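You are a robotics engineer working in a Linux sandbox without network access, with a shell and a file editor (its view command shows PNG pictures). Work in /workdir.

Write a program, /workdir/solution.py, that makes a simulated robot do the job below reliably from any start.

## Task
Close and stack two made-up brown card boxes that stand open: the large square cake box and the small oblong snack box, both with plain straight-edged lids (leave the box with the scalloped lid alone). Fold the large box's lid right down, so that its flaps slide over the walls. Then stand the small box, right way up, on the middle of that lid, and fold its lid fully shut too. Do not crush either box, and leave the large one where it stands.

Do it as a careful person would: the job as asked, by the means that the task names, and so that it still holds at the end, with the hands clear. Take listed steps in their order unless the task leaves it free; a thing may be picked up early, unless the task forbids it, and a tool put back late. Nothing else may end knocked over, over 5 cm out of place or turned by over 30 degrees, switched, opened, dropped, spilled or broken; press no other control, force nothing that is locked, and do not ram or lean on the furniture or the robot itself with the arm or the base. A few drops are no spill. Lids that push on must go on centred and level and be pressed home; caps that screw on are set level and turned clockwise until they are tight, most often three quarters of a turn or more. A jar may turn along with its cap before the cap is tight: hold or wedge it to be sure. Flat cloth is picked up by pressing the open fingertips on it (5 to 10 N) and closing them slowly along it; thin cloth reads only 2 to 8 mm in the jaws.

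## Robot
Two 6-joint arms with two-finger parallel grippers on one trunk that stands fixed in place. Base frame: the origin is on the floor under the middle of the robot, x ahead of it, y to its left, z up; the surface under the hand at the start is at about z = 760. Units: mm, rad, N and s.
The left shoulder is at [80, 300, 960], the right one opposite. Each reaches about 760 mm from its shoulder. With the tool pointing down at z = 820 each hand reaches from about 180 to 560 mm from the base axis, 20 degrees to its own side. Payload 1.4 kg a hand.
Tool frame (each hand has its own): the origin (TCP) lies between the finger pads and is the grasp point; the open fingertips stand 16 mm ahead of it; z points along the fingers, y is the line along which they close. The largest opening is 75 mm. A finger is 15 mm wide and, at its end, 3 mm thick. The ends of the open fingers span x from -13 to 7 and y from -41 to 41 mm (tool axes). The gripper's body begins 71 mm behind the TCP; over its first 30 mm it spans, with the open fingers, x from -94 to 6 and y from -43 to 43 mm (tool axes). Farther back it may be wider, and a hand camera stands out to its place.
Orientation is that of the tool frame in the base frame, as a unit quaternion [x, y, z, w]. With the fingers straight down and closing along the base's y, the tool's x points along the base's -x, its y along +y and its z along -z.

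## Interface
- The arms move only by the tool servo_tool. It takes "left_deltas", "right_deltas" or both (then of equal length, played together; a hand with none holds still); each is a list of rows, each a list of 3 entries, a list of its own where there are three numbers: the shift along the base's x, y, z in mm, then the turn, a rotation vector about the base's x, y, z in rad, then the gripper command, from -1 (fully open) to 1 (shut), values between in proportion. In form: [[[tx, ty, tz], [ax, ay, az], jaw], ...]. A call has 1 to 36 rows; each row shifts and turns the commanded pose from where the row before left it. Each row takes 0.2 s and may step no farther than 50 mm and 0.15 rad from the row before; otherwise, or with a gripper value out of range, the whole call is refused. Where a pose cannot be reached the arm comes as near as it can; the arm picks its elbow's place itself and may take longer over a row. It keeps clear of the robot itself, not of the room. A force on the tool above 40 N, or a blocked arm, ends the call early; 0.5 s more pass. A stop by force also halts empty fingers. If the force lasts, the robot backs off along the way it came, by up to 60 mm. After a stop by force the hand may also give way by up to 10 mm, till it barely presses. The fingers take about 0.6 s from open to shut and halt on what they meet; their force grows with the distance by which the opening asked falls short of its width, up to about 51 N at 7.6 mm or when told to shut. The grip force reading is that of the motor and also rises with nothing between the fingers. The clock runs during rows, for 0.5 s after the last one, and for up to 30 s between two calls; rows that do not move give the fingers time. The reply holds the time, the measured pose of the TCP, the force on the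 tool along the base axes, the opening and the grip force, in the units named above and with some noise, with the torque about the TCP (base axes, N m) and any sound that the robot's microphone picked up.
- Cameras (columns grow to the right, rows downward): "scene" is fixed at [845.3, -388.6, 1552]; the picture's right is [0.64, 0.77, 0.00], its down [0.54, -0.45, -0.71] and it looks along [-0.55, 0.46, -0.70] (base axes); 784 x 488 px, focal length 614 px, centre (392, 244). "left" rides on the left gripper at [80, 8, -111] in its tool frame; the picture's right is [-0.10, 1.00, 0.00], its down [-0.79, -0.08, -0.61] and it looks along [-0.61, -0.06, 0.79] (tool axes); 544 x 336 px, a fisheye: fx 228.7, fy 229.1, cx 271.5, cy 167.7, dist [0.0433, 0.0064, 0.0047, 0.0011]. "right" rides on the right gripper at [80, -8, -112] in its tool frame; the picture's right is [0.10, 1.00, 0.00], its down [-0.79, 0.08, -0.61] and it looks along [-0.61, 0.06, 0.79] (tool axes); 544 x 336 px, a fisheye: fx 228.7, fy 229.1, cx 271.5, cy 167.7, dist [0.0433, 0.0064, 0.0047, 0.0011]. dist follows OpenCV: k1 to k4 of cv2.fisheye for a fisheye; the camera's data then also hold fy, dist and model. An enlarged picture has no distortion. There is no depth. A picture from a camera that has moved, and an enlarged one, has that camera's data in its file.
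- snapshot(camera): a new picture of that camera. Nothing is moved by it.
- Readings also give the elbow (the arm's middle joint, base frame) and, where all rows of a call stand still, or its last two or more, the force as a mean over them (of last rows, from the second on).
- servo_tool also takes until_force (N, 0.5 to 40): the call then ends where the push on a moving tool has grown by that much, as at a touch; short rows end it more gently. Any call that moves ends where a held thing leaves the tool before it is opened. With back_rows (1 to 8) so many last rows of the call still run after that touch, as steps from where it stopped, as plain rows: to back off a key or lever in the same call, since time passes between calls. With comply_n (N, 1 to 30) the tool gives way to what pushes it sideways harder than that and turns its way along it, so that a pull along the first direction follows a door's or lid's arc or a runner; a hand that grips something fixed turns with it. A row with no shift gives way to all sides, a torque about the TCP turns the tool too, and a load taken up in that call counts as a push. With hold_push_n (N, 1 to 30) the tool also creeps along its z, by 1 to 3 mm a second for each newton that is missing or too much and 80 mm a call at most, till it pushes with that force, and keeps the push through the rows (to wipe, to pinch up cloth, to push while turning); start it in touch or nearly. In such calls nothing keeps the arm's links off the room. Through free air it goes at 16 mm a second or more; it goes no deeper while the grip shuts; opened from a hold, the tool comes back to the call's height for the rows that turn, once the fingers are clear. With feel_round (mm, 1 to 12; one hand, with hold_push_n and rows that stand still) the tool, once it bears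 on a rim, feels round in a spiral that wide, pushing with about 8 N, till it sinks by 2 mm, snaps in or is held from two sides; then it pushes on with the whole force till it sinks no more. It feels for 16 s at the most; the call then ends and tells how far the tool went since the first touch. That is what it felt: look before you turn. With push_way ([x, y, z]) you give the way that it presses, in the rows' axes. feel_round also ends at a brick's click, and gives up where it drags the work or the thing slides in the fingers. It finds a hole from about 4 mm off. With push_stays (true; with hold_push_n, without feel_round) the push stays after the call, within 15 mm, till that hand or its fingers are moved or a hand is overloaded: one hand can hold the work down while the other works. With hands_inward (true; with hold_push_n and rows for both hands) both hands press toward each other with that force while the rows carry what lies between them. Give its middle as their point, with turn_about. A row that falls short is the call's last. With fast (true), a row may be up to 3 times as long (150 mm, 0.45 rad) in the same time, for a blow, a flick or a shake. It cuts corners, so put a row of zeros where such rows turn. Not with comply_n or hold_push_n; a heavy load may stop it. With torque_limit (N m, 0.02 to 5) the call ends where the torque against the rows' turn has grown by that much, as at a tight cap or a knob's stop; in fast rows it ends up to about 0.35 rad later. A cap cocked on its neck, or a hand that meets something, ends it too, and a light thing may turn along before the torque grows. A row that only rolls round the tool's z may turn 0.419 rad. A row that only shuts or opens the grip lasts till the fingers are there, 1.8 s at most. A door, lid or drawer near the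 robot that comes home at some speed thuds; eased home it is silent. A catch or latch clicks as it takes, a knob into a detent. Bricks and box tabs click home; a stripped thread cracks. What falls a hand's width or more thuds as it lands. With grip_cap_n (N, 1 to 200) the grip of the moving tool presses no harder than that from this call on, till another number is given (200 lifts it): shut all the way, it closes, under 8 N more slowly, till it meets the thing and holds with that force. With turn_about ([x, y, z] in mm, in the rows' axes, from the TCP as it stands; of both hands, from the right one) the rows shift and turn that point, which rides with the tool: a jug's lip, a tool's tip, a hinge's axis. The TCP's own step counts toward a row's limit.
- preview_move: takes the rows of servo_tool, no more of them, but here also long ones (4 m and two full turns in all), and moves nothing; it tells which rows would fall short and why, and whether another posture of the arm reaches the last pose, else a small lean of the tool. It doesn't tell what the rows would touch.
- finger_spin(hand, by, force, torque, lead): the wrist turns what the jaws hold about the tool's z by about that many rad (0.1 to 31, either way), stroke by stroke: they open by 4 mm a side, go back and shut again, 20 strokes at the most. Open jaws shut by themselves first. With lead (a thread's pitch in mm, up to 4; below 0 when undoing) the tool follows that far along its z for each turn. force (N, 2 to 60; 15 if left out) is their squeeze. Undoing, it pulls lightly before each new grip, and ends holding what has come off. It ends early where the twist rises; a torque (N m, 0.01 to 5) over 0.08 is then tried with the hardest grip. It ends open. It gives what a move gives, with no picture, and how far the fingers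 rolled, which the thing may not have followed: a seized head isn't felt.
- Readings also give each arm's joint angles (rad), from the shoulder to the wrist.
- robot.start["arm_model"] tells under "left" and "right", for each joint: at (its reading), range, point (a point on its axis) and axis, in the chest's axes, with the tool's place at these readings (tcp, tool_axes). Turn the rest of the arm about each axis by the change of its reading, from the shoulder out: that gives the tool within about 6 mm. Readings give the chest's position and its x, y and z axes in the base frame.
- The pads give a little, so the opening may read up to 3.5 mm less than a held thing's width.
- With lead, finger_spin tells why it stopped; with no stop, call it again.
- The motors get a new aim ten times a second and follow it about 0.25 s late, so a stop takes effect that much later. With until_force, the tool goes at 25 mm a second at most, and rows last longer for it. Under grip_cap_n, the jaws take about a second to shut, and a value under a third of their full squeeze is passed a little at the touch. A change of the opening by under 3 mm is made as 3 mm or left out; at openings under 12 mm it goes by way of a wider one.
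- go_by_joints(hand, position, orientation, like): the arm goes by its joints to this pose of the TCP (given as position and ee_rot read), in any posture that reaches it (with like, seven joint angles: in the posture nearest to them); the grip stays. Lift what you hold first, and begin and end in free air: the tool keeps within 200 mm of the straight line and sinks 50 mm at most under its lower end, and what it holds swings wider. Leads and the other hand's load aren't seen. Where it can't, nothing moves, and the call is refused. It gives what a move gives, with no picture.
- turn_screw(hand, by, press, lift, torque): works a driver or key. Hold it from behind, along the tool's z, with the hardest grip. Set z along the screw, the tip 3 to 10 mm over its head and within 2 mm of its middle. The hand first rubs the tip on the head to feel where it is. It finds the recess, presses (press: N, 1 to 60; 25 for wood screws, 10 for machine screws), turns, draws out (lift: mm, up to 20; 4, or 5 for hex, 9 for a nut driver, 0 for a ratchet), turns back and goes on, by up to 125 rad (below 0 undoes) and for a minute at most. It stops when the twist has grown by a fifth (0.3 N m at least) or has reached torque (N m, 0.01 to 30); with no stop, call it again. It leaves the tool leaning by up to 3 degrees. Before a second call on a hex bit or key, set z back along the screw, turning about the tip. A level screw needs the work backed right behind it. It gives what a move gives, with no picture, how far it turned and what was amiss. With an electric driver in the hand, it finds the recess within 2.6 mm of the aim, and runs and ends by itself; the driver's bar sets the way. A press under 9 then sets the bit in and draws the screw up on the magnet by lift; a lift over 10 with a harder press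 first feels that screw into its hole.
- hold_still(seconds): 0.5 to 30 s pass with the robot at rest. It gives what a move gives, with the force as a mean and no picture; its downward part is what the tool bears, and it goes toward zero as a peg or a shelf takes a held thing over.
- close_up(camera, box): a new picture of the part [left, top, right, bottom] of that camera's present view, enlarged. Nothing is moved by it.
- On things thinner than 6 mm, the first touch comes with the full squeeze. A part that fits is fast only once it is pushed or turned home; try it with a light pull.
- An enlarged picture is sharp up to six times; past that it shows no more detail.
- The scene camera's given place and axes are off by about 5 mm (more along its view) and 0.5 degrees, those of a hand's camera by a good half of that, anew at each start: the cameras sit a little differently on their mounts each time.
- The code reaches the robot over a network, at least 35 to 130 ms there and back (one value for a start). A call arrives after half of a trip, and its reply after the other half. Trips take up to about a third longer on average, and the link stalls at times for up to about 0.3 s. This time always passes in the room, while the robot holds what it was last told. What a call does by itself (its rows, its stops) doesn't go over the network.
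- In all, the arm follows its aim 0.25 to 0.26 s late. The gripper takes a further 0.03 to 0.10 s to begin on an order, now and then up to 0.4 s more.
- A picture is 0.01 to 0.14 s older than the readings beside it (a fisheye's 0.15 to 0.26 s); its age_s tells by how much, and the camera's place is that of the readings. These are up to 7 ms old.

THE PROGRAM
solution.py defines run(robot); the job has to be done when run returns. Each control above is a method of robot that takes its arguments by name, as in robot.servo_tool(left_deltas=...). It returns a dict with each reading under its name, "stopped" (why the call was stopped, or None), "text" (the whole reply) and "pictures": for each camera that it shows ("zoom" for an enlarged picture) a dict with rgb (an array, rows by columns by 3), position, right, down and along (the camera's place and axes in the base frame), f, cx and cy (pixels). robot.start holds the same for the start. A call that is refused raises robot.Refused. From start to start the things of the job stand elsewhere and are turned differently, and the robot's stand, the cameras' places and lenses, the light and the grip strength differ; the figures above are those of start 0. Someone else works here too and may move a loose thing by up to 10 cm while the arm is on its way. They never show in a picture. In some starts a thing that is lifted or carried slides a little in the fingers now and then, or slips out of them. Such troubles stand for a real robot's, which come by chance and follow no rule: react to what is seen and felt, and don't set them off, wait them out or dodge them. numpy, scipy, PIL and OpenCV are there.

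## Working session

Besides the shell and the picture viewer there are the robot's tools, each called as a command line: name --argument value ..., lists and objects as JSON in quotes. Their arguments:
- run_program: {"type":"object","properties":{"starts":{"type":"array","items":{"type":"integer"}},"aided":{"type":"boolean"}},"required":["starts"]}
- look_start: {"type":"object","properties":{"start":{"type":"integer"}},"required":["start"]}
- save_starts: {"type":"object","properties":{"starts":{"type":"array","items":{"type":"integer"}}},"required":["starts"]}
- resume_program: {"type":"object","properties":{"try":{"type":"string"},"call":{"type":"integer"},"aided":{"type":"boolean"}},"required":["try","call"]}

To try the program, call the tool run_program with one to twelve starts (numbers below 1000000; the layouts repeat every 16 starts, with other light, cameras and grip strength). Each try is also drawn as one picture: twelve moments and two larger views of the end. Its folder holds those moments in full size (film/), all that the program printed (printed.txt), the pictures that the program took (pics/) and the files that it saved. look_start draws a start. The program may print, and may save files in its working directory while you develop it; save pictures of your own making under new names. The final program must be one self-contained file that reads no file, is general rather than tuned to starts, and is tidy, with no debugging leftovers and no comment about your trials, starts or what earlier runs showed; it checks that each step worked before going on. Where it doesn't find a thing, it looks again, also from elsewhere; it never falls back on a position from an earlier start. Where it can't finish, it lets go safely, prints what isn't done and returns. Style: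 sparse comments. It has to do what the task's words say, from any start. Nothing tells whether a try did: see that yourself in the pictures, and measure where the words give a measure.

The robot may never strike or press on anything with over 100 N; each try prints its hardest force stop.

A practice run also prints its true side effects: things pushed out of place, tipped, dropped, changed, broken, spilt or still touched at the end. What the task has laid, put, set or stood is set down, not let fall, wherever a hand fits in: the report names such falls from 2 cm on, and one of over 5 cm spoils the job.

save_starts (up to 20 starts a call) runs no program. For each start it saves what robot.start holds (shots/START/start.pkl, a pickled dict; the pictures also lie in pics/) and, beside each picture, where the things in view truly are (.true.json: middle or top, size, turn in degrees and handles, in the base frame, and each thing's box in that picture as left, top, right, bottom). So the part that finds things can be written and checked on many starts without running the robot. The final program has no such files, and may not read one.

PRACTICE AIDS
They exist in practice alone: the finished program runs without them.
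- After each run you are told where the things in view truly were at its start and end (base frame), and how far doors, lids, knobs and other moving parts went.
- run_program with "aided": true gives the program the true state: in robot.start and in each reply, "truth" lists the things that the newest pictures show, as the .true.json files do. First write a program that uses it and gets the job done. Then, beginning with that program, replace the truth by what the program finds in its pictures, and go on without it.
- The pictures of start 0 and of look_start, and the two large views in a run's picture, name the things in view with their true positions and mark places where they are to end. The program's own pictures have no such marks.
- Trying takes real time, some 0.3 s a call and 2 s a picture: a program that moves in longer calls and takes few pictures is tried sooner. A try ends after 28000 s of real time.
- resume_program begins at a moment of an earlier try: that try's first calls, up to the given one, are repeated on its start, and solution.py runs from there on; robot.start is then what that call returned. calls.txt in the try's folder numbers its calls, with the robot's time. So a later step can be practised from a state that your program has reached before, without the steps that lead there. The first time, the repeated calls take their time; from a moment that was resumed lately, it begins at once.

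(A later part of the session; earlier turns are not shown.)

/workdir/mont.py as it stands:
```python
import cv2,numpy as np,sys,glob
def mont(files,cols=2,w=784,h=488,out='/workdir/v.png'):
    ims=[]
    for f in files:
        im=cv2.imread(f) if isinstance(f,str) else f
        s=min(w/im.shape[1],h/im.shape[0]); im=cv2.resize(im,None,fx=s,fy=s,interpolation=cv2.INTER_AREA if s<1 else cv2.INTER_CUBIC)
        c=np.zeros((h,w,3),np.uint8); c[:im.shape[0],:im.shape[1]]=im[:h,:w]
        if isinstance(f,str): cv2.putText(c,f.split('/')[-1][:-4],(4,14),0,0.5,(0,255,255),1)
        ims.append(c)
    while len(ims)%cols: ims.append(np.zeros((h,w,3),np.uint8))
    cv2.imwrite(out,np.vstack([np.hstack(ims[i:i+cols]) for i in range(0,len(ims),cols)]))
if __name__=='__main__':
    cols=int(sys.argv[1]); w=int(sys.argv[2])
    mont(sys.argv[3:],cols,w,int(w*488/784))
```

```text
truly, parts that move: second large cake box lid turns from 90 (shut) to -30 (open) degrees: 34.4 at the start, 34.4 to 89.8 on the way, 89.8 at the end; second small snack box lid turns from 90 (shut) to -30 (open) degrees: 14 at the start, 14 to 90.1 on the way, 90.1 at the end; second large cake box front wall turns from 0 (shut) to 90 (open) degrees: 89.3 at the start, 89.3 to 89.6 on the way, 89.6 at the end; second large cake box left front flap turns from 0 (shut) to 90 (open) degrees: 89.7 at the start, 89.7 to 89.7 on the way, 89.7 at the end; second large cake box left lid flap turns from 0 (shut) to 90 (open) degrees: 89.3 at the start, 89.3 to 89.3 on the way, 89.3 at the end; second large cake box front skirt turns from 0 (shut) to 90 (open) degrees: 89.3 at the start, 89.3 to 89.3 on the way, 89.3 at the end; second large cake box left skirt turns from 0 (shut) to 90 (open) degrees: 89.3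 at the start, 89.3 to 89.3 on the way, 89.3 at the end; second large cake box left wall turns from 0 (shut) to 90 (open) degrees: 89.3 at the start, 89.3 to 89.5 on the way, 89.5 at the end

start 123459: the program ran to its end; ended at 147 s after 91 calls; force stops 0; side effects: none; picture: runs/022_start123459/film.png
truly, at the start (base frame, mm): second large cake box lid middle [467.0, -156.0, 920.0], turned to 34.4 degrees (shut 90.0, open -30.0); small snack box middle [450.0, 40.0, 760.0], turned 0.0 degrees; top of the cake box stack top [467.0, -154.0, 920.0], turned 0.0 degrees; second small snack box lid middle [450.0, 84.0, 884.0], turned to 14.0 degrees (shut 90.0, open -30.0); second large cake box left front flap middle [374.0, -263.0, 799.0], turned to 89.7 degrees (shut 0.0, open 90.0); second large cake box front wall middle [469.0, -299.0, 799.0], turned to 89.3 degrees (shut 0.0, open 90.0); second large cake box left lid flap middle [368.0, -228.0, 972.0], turned to 89.3 degrees (shut 0.0, open 90.0); second large cake box left skirt middle [367.0, -182.0, 901.0], turned to 89.3 degrees (shut 0.0, open 90.0); second large cake box left wall middle [372.0, -200.0, 797.0], turned to 89.3 degrees (shut 0.0, open 90.0); second large cake box front skirt middle [466.0, -237.0, 986.0], turned to 89.3 degrees (shut 0.0, open 90.0); large cake box middle [470.0, -200.0, 762.0], turned 0.0 degrees; second large cake box right front flap middle [565.0, -263.0, 802.0], turned to 89.7 degrees (shut 0.0, open 90.0); second large cake box left back flap middle [374.0, -128.0, 796.0], turned to 89.7 degrees (shut 0.0, open 90.0); second large cake box right lid flap middle [565.0, -228.0, 976.0], turned to 89.3 degrees (shut 0.0, open 90.0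); second large cake box right skirt middle [568.0, -182.0, 905.0], turned to 89.3 degrees (shut 0.0, open 90.0); second large cake box right wall middle [567.0, -200.0, 801.0], turned to 89.3 degrees (shut 0.0, open 90.0)
truly, at the end (base frame, mm): second large cake box lid middle [476.0, -202.0, 837.0], turned to 89.8 degrees (shut 90.0, open -30.0); small snack box middle [482.0, -204.0, 838.0], turned 1.0 degrees; second small snack box lid middle [482.0, -207.0, 904.0], turned to 90.1 degrees (shut 90.0, open -30.0); second small snack box left lid flap middle [403.0, -251.0, 877.0], turned to 89.3 degrees (shut 0.0, open 90.0); second large cake box left lid flap middle [377.0, -287.0, 804.0], turned to 89.3 degrees (shut 0.0, open 90.0); second small snack box left front flap middle [406.0, -236.0, 871.0], turned to 89.6 degrees (shut 0.0, open 90.0); second small snack box left skirt middle [400.0, -208.0, 877.0], turned to 89.3 degrees (shut 0.0, open 90.0); second small snack box front skirt middle [483.0, -264.0, 875.0], turned to 89.3 degrees (shut 0.0, open 90.0); second small snack box left wall middle [404.0, -206.0, 871.0], turned to 89.4 degrees (shut 0.0, open 90.0); second small snack box front wall middle [483.0, -262.0, 869.0], turned to 89.3 degrees (shut 0.0, open 90.0); second large cake box front skirt middle [476.0, -302.0, 803.0], turned to 89.3 degrees (shut 0.0, open 90.0); second small snack box left back flap middle [405.0, -174.0, 870.0], turned to 89.6 degrees (shut 0.0, open 90.0); second large cake box left skirt middle [375.0, -202.0, 805.0], turned to 89.3 degrees (shut 0.0, open 90.0); second large cake box left wall middle [379.0, -200.0, 799.0], turned to 89.5 degrees (shut 0.0, open 90.0); sixth folded box blank right back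 flap middle [554.0, 511.0, 772.0], turned to -0.3 degrees (shut 0.0, open 90.0); second small snack box right lid flap middle [563.0, -248.0, 877.0], turned to 89.3 degrees (shut 0.0, open 90.0)
truly, parts that move: second large cake box lid turns from 90 (shut) to -30 (open) degrees: 34.4 at the start, 34.4 to 89.8 on the way, 89.8 at the end; second small snack box lid turns from 90 (shut) to -30 (open) degrees: 14 at the start, 14 to 90.1 on the way, 90.1 at the end; second large cake box left front flap turns from 0 (shut) to 90 (open) degrees: 89.7 at the start, 89.7 to 89.7 on the way, 89.7 at the end; second large cake box front wall turns from 0 (shut) to 90 (open) degrees: 89.3 at the start, 89.3 to 89.6 on the way, 89.6 at the end; second large cake box left lid flap turns from 0 (shut) to 90 (open) degrees: 89.3 at the start, 89.3 to 89.3 on the way, 89.3 at the end; second large cake box left skirt turns from 0 (shut) to 90 (open) degrees: 89.3 at the start, 89.3 to 89.3 on the way, 89.3 at the end; second large cake box left wall turns from 0 (shut) to 90 (open) degrees: 89.3 at the start, 89.3 to 89.5 on the way, 89.5 at the end; second large cake box front skirt turns from 0 (shut) to 90 (open) degrees: 89.3 at the start, 89.3 to 89.3 on the way, 89.3 at the end

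start 900004: the program ran to its end; ended at 155 s after 88 calls; force stops 0; side effects: none; picture: runs/022_start900004/film.png
truly, at the start (base frame, mm): second large cake box lid middle [567.0, -56.0, 920.0], turned to 34.4 degrees (shut 90.0, open -30.0); small snack box middle [550.0, 140.0, 760.0], turned 0.0 degrees; top of the cake box stack top [567.0, -54.0, 920.0], turned 0.0 degrees; second small snack box lid middle [550.0, 184.0, 884.0], turned to 14.0 degrees (shut 90.0, open -30.0); second small snack box left skirt middle [468.0, 157.0, 878.0], turned to 89.3 degrees (shut 0.0, open 90.0); second small snack box left lid flap middle [470.0, 149.0, 920.0], turned to 89.3 degrees (shut 0.0, open 90.0); second small snack box left back flap middle [473.0, 172.0, 792.0], turned to 89.6 degrees (shut 0.0, open 90.0); second large cake box left front flap middle [474.0, -163.0, 799.0], turned to 89.7 degrees (shut 0.0, open 90.0); second small snack box left wall middle [471.0, 140.0, 793.0], turned to 89.3 degrees (shut 0.0, open 90.0); second small snack box back wall middle [550.0, 197.0, 794.0], turned to 89.3 degrees (shut 0.0, open 90.0); second large cake box left lid flap middle [468.0, -128.0, 972.0], turned to 89.3 degrees (shut 0.0, open 90.0); second large cake box front wall middle [569.0, -199.0, 799.0], turned to 89.3 degrees (shut 0.0, open 90.0); second small snack box left front flap middle [473.0, 110.0, 795.0], turned to 89.6 degrees (shut 0.0, open 90.0); second small snack box front skirt middle [550.0, 144.0, 934.0], turned to 89.3 degrees (shut 0.0, open 90.0); second large cake box left skirt middle [467.0, -82.0, 901.0], turned to 89.3 degrees (shut 0.0, open 90.0); second large cake box left wall middle [472.0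, -100.0, 797.0], turned to 89.3 degrees (shut 0.0, open 90.0)
truly, at the end (base frame, mm): second large cake box lid middle [570.0, -103.0, 837.0], turned to 89.8 degrees (shut 90.0, open -30.0); small snack box middle [572.0, -105.0, 838.0], turned 2.0 degrees; second small snack box lid middle [572.0, -108.0, 904.0], turned to 90.1 degrees (shut 90.0, open -30.0); second large cake box left lid flap middle [471.0, -187.0, 804.0], turned to 89.3 degrees (shut 0.0, open 90.0); second small snack box left lid flap middle [493.0, -153.0, 877.0], turned to 89.3 degrees (shut 0.0, open 90.0); scalloped lunch box right front flap middle [425.0, -728.0, 798.0], turned to 89.7 degrees (shut 0.0, open 90.0); scalloped lunch box front wall middle [512.0, -691.0, 797.0], turned to 89.3 degrees (shut 0.0, open 90.0); second small snack box left skirt middle [490.0, -111.0, 877.0], turned to 89.3 degrees (shut 0.0, open 90.0); second small snack box left wall middle [493.0, -109.0, 871.0], turned to 89.4 degrees (shut 0.0, open 90.0); scalloped lunch box right wall middle [426.0, -783.0, 797.0], turned to 89.3 degrees (shut 0.0, open 90.0); second large cake box front skirt middle [570.0, -202.0, 803.0], turned to 89.3 degrees (shut 0.0, open 90.0); second small snack box front skirt middle [574.0, -166.0, 875.0], turned to 89.3 degrees (shut 0.0, open 90.0); second small snack box front wall middle [574.0, -163.0, 869.0], turned to 89.3 degrees (shut 0.0, open 90.0); second large cake box front wall middle [570.0, -199.0, 797.0], turned to 89.6 degrees (shut 0.0, open 90.0); second large cake box left skirt middle [469.0, -102.0, 805.0], turned to 89.3 degrees (shut 0.0, open 90.0); second large cake box left wall middle [473.0, -100.0, 799.0], turned to 89.5 degrees (shut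 0.0, open 90.0)
truly, parts that move: second large cake box lid turns from 90 (shut) to -30 (open) degrees: 34.4 at the start, 34.4 to 89.8 on the way, 89.8 at the end; second small snack box lid turns from 90 (shut) to -30 (open) degrees: 14 at the start, 14 to 90.1 on the way, 90.1 at the end; second small snack box left skirt turns from 0 (shut) to 90 (open) degrees: 89.3 at the start, 89.3 to 89.3 on the way, 89.3 at the end; second small snack box left lid flap turns from 0 (shut) to 90 (open) degrees: 89.3 at the start, 89.3 to 89.3 on the way, 89.3 at the end; second small snack box left back flap turns from 0 (shut) to 90 (open) degrees: 89.6 at the start, 89.6 to 89.6 on the way, 89.6 at the end; second large cake box left front flap turns from 0 (shut) to 90 (open) degrees: 89.7 at the start, 89.7 to 89.7 on the way, 89.7 at the end; second small snack box left wall turns from 0 (shut) to 90 (open) degrees: 89.3 at the start, 89.3 to 89.4 on the way, 89.4 at the end; second small snack box back wall turns from 0 (shut) to 90 (open) degrees: 89.3 at the start, 89.3 to 90.7 on the way, 90.7 at the end

start 6005: the program ran to its end; ended at 143 s after 87 calls; force stops 0; side effects: none; picture: runs/022_start6005/film.png
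truly, at the start (base frame, mm): second large cake box lid middle [517.0, -106.0, 920.0], turned to 34.4 degrees (shut 90.0, open -30.0); small snack box middle [500.0, 90.0, 760.0], turned 0.0 degrees; top of the cake box stack top [517.0, -104.0, 920.0], turned 0.0 degrees; second small snack box lid middle [500.0, 134.0, 884.0], turned to 14.0 degrees (shut 90.0, open -30.0); second large cake box left front flap middle [424.0, -213.0, 799.0], turned to 89.7 degrees (shut 0.0, open 90.0); second large cake box left lid flap middle [418.0, -178.0, 972.0], turned to 89.3 degrees (shut 0.0, open 90.0); second large cake box front wall middle [519.0, -249.0, 799.0], turned to 89.3 degrees (shut 0.0, open 90.0); second large cake box left skirt middle [417.0, -132.0, 901.0], turned to 89.3 degrees (shut 0.0, open 90.0); second large cake box left wall middle [422.0, -150.0, 797.0], turned to 89.3 degrees (shut 0.0, open 90.0); second large cake box front skirt middle [516.0, -187.0, 986.0], turned to 89.3 degrees (shut 0.0, open 90.0); second small snack box left skirt middle [418.0, 107.0, 878.0], turned to 89.3 degrees (shut 0.0, open 90.0); second small snack box left back flap middle [423.0, 122.0, 792.0], turned to 89.6 degrees (shut 0.0, open 90.0); second small snack box back wall middle [500.0, 147.0, 794.0], turned to 89.3 degrees (shut 0.0, open 90.0); second small snack box left lid flap middle [420.0, 99.0, 920.0], turned to 89.3 degrees (shut 0.0, open 90.0); large cake box middle [520.0, -150.0, 762.0], turned 0.0 degrees; second small snack box left wall middle [421.0, 90.0, 793.0], turned to 89.3 degrees (shut 0.0, open 90.0)
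truly, at the end (base frame, mm): second large cake box lid middle [520.0, -153.0, 837.0], turned to 89.8 degrees (shut 90.0, open -30.0); small snack box middle [521.0, -153.0, 838.0], turned 0.0 degrees; second small snack box lid middle [521.0, -156.0, 904.0], turned to 90.1 degrees (shut 90.0, open -30.0); second small snack box left lid flap middle [441.0, -199.0, 877.0], turned to 89.3 degrees (shut 0.0, open 90.0); second large cake box left lid flap middle [421.0, -237.0, 804.0], turned to 89.3 degrees (shut 0.0, open 90.0); second small snack box left front flap middle [444.0, -184.0, 871.0], turned to 89.6 degrees (shut 0.0, open 90.0); second small snack box left skirt middle [439.0, -156.0, 877.0], turned to 89.3 degrees (shut 0.0, open 90.0); second small snack box left wall middle [442.0, -154.0, 871.0], turned to 89.4 degrees (shut 0.0, open 90.0); second small snack box front skirt middle [521.0, -214.0, 875.0], turned to 89.3 degrees (shut 0.0, open 90.0); second small snack box front wall middle [521.0, -211.0, 869.0], turned to 89.3 degrees (shut 0.0, open 90.0); second large cake box front skirt middle [520.0, -252.0, 803.0], turned to 89.3 degrees (shut 0.0, open 90.0); second large cake box front wall middle [520.0, -249.0, 797.0], turned to 89.6 degrees (shut 0.0, open 90.0); second large cake box left skirt middle [420.0, -152.0, 805.0], turned to 89.3 degrees (shut 0.0, open 90.0); second small snack box left back flap middle [443.0, -123.0, 870.0], turned to 89.6 degrees (shut 0.0, open 90.0); second large cake box left wall middle [423.0, -151.0, 799.0], turned to 89.5 degrees (shut 0.0, open 90.0); second small snack box right lid flap middle [601.0, -198.0, 877.0], turned to 89.3 degrees (shut 0.0, open 90.0)
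truly, parts that move: second large cake box lid turns from 90 (shut) to -30 (open) degrees: 34.4 at the start, 34.4 to 89.8 on the way, 89.8 at the end; second small snack box lid turns from 90 (shut) to -30 (open) degrees: 14 at the start, 14 to 90.1 on the way, 90.1 at the end; second large cake box left front flap turns from 0 (shut) to 90 (open) degrees: 89.7 at the start, 89.7 to 89.7 on the way, 89.7 at the end; second large cake box left lid flap turns from 0 (shut) to 90 (open) degrees: 89.3 at the start, 89.3 to 89.3 on the way, 89.3 at the end; second large cake box front wall turns from 0 (shut) to 90 (open) degrees: 89.3 at the start, 89.3 to 89.6 on the way, 89.6 at the end; second large cake box left skirt turns from 0 (shut) to 90 (open) degrees: 89.3 at the start, 89.3 to 89.3 on the way, 89.3 at the end; second large cake box left wall turns from 0 (shut) to 90 (open) degrees: 89.3 at the start, 89.3 to 89.5 on the way, 89.5 at the end; second large cake box front skirt turns from 0 (shut) to 90 (open) degrees: 89.3 at the start, 89.3 to 89.3 on the way, 89.3 at the end

start 45670: the program ran to its end; ended at 156 s after 90 calls; force stops 0; side effects: none; picture: runs/022_start45670/film.png
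truly, at the start (base frame, mm): second large cake box lid middle [567.0, -156.0, 920.0], turned to 34.4 degrees (shut 90.0, open -30.0); small snack box middle [550.0, 40.0, 760.0], turned 0.0 degrees; top of the cake box stack top [567.0, -154.0, 920.0], turned 0.0 degrees; second small snack box lid middle [550.0, 84.0, 884.0], turned to 14.0 degrees (shut 90.0, open -30.0); second large cake box left front flap middle [474.0, -263.0, 799.0], turned to 89.7 degrees (shut 0.0, open 90.0); second large cake box left lid flap middle [468.0, -228.0, 972.0], turned to 89.3 degrees (shut 0.0, open 90.0); second large cake box left skirt middle [467.0, -182.0, 901.0], turned to 89.3 degrees (shut 0.0, open 90.0); second large cake box left wall middle [472.0, -200.0, 797.0], turned to 89.3 degrees (shut 0.0, open 90.0); second small snack box left skirt middle [468.0, 57.0, 878.0], turned to 89.3 degrees (shut 0.0, open 90.0); second large cake box left back flap middle [474.0, -128.0, 796.0], turned to 89.7 degrees (shut 0.0, open 90.0); second small snack box left back flap middle [473.0, 72.0, 792.0], turned to 89.6 degrees (shut 0.0, open 90.0); second small snack box left lid flap middle [470.0, 49.0, 920.0], turned to 89.3 degrees (shut 0.0, open 90.0); second small snack box back wall middle [550.0, 97.0, 794.0], turned to 89.3 degrees (shut 0.0, open 90.0); second large cake box front wall middle [569.0, -299.0, 799.0], turned to 89.3 degrees (shut 0.0, open 90.0); second large cake box front skirt middle [566.0, -237.0, 986.0], turned to 89.3 degrees (shut 0.0, open 90.0); second small snack box left wall middle [471.0, 40.0, 793.0], turned to 89.3 degrees (shut 0.0, open 90.0)
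truly, at the end (base frame, mm): second large cake box lid middle [570.0, -203.0, 837.0], turned to 89.8 degrees (shut 90.0, open -30.0); small snack box middle [571.0, -204.0, 838.0], turned 0.0 degrees; second small snack box lid middle [571.0, -208.0, 904.0], turned to 90.1 degrees (shut 90.0, open -30.0); second small snack box left lid flap middle [491.0, -250.0, 877.0], turned to 89.3 degrees (shut 0.0, open 90.0); second large cake box left lid flap middle [472.0, -287.0, 804.0], turned to 89.3 degrees (shut 0.0, open 90.0); second small snack box left front flap middle [494.0, -236.0, 871.0], turned to 89.6 degrees (shut 0.0, open 90.0); second large cake box left front flap middle [475.0, -264.0, 799.0], turned to 89.7 degrees (shut 0.0, open 90.0); second small snack box left skirt middle [489.0, -207.0, 877.0], turned to 89.3 degrees (shut 0.0, open 90.0); second small snack box left wall middle [493.0, -206.0, 871.0], turned to 89.4 degrees (shut 0.0, open 90.0); second small snack box front skirt middle [572.0, -265.0, 875.0], turned to 89.3 degrees (shut 0.0, open 90.0); second large cake box left skirt middle [470.0, -203.0, 805.0], turned to 89.3 degrees (shut 0.0, open 90.0); second small snack box left back flap middle [494.0, -174.0, 870.0], turned to 89.6 degrees (shut 0.0, open 90.0); second small snack box front wall middle [572.0, -262.0, 869.0], turned to 89.3 degrees (shut 0.0, open 90.0); second large cake box left wall middle [473.0, -201.0, 799.0], turned to 89.5 degrees (shut 0.0, open 90.0); second large cake box front skirt middle [570.0, -302.0, 803.0], turned to 89.3 degrees (shut 0.0, open 90.0); second large cake box front wall middle [570.0, -299.0, 797.0], turned to 89.6 degrees (shut 0.0, open 90.0)
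truly, parts that move: second large cake box lid turns from 90 (shut) to -30 (open) degrees: 34.4 at the start, 34.4 to 89.8 on the way, 89.8 at the end; second small snack box lid turns from 90 (shut) to -30 (open) degrees: 14 at the start, 14 to 90.1 on the way, 90.1 at the end; second large cake box left front flap turns from 0 (shut) to 90 (open) degrees: 89.7 at the start, 89.7 to 89.7 on the way, 89.7 at the end; second large cake box left lid flap turns from 0 (shut) to 90 (open) degrees: 89.3 at the start, 89.3 to 89.3 on the way, 89.3 at the end; second large cake box left skirt turns from 0 (shut) to 90 (open) degrees: 89.3 at the start, 89.3 to 89.3 on the way, 89.3 at the end; second large cake box left wall turns from 0 (shut) to 90 (open) degrees: 89.3 at the start, 89.3 to 89.5 on the way, 89.5 at the end; second small snack box left skirt turns from 0 (shut) to 90 (open) degrees: 89.3 at the start, 89.3 to 89.3 on the way, 89.3 at the end; second large cake box left back flap turns from 0 (shut) to 90 (open) degrees: 89.7 at the start, 89.7 to 89.7 on the way, 89.7 at the end

start 999991: the program ran to its end; ended at 154 s after 90 calls; force stops 0; side effects: none; picture: runs/022_start999991/film.png
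truly, at the start (base frame, mm): second large cake box lid middle [567.0, -106.0, 920.0], turned to 34.4 degrees (shut 90.0, open -30.0); small snack box middle [550.0, 90.0, 760.0], turned 0.0 degrees; top of the cake box stack top [567.0, -104.0, 920.0], turned 0.0 degrees; second small snack box lid middle [550.0, 134.0, 884.0], turned to 14.0 degrees (shut 90.0, open -30.0); second large cake box left front flap middle [474.0, -213.0, 799.0], turned to 89.7 degrees (shut 0.0, open 90.0); second large cake box left lid flap middle [468.0, -178.0, 972.0], turned to 89.3 degrees (shut 0.0, open 90.0); second large cake box left skirt middle [467.0, -132.0, 901.0], turned to 89.3 degrees (shut 0.0, open 90.0); second large cake box left wall middle [472.0, -150.0, 797.0], turned to 89.3 degrees (shut 0.0, open 90.0); second large cake box front wall middle [569.0, -249.0, 799.0], turned to 89.3 degrees (shut 0.0, open 90.0); second small snack box left skirt middle [468.0, 107.0, 878.0], turned to 89.3 degrees (shut 0.0, open 90.0); second small snack box left back flap middle [473.0, 122.0, 792.0], turned to 89.6 degrees (shut 0.0, open 90.0); second small snack box left lid flap middle [470.0, 99.0, 920.0], turned to 89.3 degrees (shut 0.0, open 90.0); second large cake box front skirt middle [566.0, -187.0, 986.0], turned to 89.3 degrees (shut 0.0, open 90.0); second small snack box back wall middle [550.0, 147.0, 794.0], turned to 89.3 degrees (shut 0.0, open 90.0); second small snack box left wall middle [471.0, 90.0, 793.0], turned to 89.3 degrees (shut 0.0, open 90.0); second large cake box left back flap middle [474.0, -78.0, 796.0], turned to 89.7 degrees (shut 0.0, open 90.0)
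truly, at the end (base frame, mm): second large cake box lid middle [572.0, -154.0, 837.0], turned to 89.8 degrees (shut 90.0, open -30.0); small snack box middle [573.0, -159.0, 838.0], turned 1.0 degrees; top of the cake box stack top [572.0, -153.0, 838.0], turned 0.0 degrees; second small snack box lid middle [573.0, -163.0, 904.0], turned to 90.1 degrees (shut 90.0, open -30.0); second large cake box left lid flap middle [473.0, -238.0, 804.0], turned to 89.3 degrees (shut 0.0, open 90.0); second small snack box left lid flap middle [494.0, -206.0, 877.0], turned to 89.3 degrees (shut 0.0, open 90.0); second small snack box left skirt middle [491.0, -163.0, 877.0], turned to 89.3 degrees (shut 0.0, open 90.0); second small snack box left wall middle [494.0, -162.0, 871.0], turned to 89.4 degrees (shut 0.0, open 90.0); second small snack box front skirt middle [574.0, -220.0, 875.0], turned to 89.3 degrees (shut 0.0, open 90.0); second small snack box front wall middle [574.0, -217.0, 869.0], turned to 89.3 degrees (shut 0.0, open 90.0); second large cake box front skirt middle [572.0, -253.0, 803.0], turned to 89.3 degrees (shut 0.0, open 90.0); second large cake box left skirt middle [471.0, -153.0, 805.0], turned to 89.3 degrees (shut 0.0, open 90.0); second large cake box front wall middle [572.0, -250.0, 797.0], turned to 89.6 degrees (shut 0.0, open 90.0); second small snack box left back flap middle [495.0, -130.0, 870.0], turned to 89.6 degrees (shut 0.0, open 90.0); second large cake box left wall middle [474.0, -151.0, 799.0], turned to 89.5 degrees (shut 0.0, open 90.0); scalloped lunch box right front flap middle [425.0, -778.0, 798.0], turned to 89.7 degrees (shut 0.0, open 90.0)
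truly, parts that move: second large cake box lid turns from 90 (shut) to -30 (open) degrees: 34.4 at the start, 34.4 to 89.8 on the way, 89.8 at the end; second small snack box lid turns from 90 (shut) to -30 (open) degrees: 14 at the start, 14 to 90.1 on the way, 90.1 at the end; second large cake box left front flap turns from 0 (shut) to 90 (open) degrees: 89.7 at the start, 89.7 to 89.7 on the way, 89.7 at the end; second large cake box left lid flap turns from 0 (shut) to 90 (open) degrees: 89.3 at the start, 89.3 to 89.3 on the way, 89.3 at the end; second large cake box left skirt turns from 0 (shut) to 90 (open) degrees: 89.3 at the start, 89.3 to 89.3 on the way, 89.3 at the end; second large cake box left wall turns from 0 (shut) to 90 (open) degrees: 89.3 at the start, 89.3 to 89.5 on the way, 89.5 at the end; second large cake box front wall turns from 0 (shut) to 90 (open) degrees: 89.3 at the start, 89.3 to 89.6 on the way, 89.6 at the end; second small snack box left skirt turns from 0 (shut) to 90 (open) degrees: 89.3 at the start, 89.3 to 89.3 on the way, 89.3 at the end
```

```bash
cd /workdir && for d in runs/022_*; do echo -n "$d $(wc -c < $d/printed.txt) $(cmp -s $d/solution.py solution.py && echo same); "; done; echo; ls runs/022_start304/film runs/022_start304/pics | tr '\n' ' '; cd dev && python3 - <<'EOF'
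import glob,cv2
from mont import mont
from PIL import Image
import numpy as np
ims=[]
for d in sorted(glob.glob('/workdir/runs/022_*')):
    f=sorted(glob.glob(d+'/pics/*zoom*.png'))[-1]
    im=np.array(Image.open(f).convert('RGB')); cv2.putText(im,d.split('start')[1],(8,40),0,1.3,(255,0,0),3); ims.append(im)
mont(ims,4,420,262)
EOF
```

```text
runs/022_start123459 0 same; runs/022_start20015 0 same; runs/022_start304 0 same; runs/022_start4098 0 same; runs/022_start45670 0 same; runs/022_start5006 0 same; runs/022_start6005 0 same; runs/022_start77777 0 same; runs/022_start900004 0 same; runs/022_start999991 0 same; 
runs/022_start304/film: 00_0s.png 01_9s.png 02_26s.png 03_37s.png 04_49s.png 05_61s.png 06_73s.png 07_90s.png 08_103s.png 09_110s.png 10_132s.png 11_139s.png  runs/022_start304/pics: 000_left.json 000_left.png 000_right.json 000_right.png 000_scene.json 000_scene.png 007_scene.json 007_scene.png 008_zoom.json 008_zoom.png 012_scene.json 012_scene.png 014_left.json 014_left.png 036_scene.json 036_scene.png 037_zoom.json 037_zoom.png 041_scene.json 041_scene.png 043_right.json 043_right.png 046_right.json 046_right.png 054_right.json 054_right.png 058_right.json 058_right.png 062_right.json 062_right.png 064_right.json 064_right.png 067_right.json 067_right.png 077_scene.json 077_scene.png 078_zoom.json 078_zoom.png 082_scene.json 082_scene.png 084_left.json 084_left.png 102_scene.json 102_scene.png 103_zoom.json 103_zoom.png 
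```

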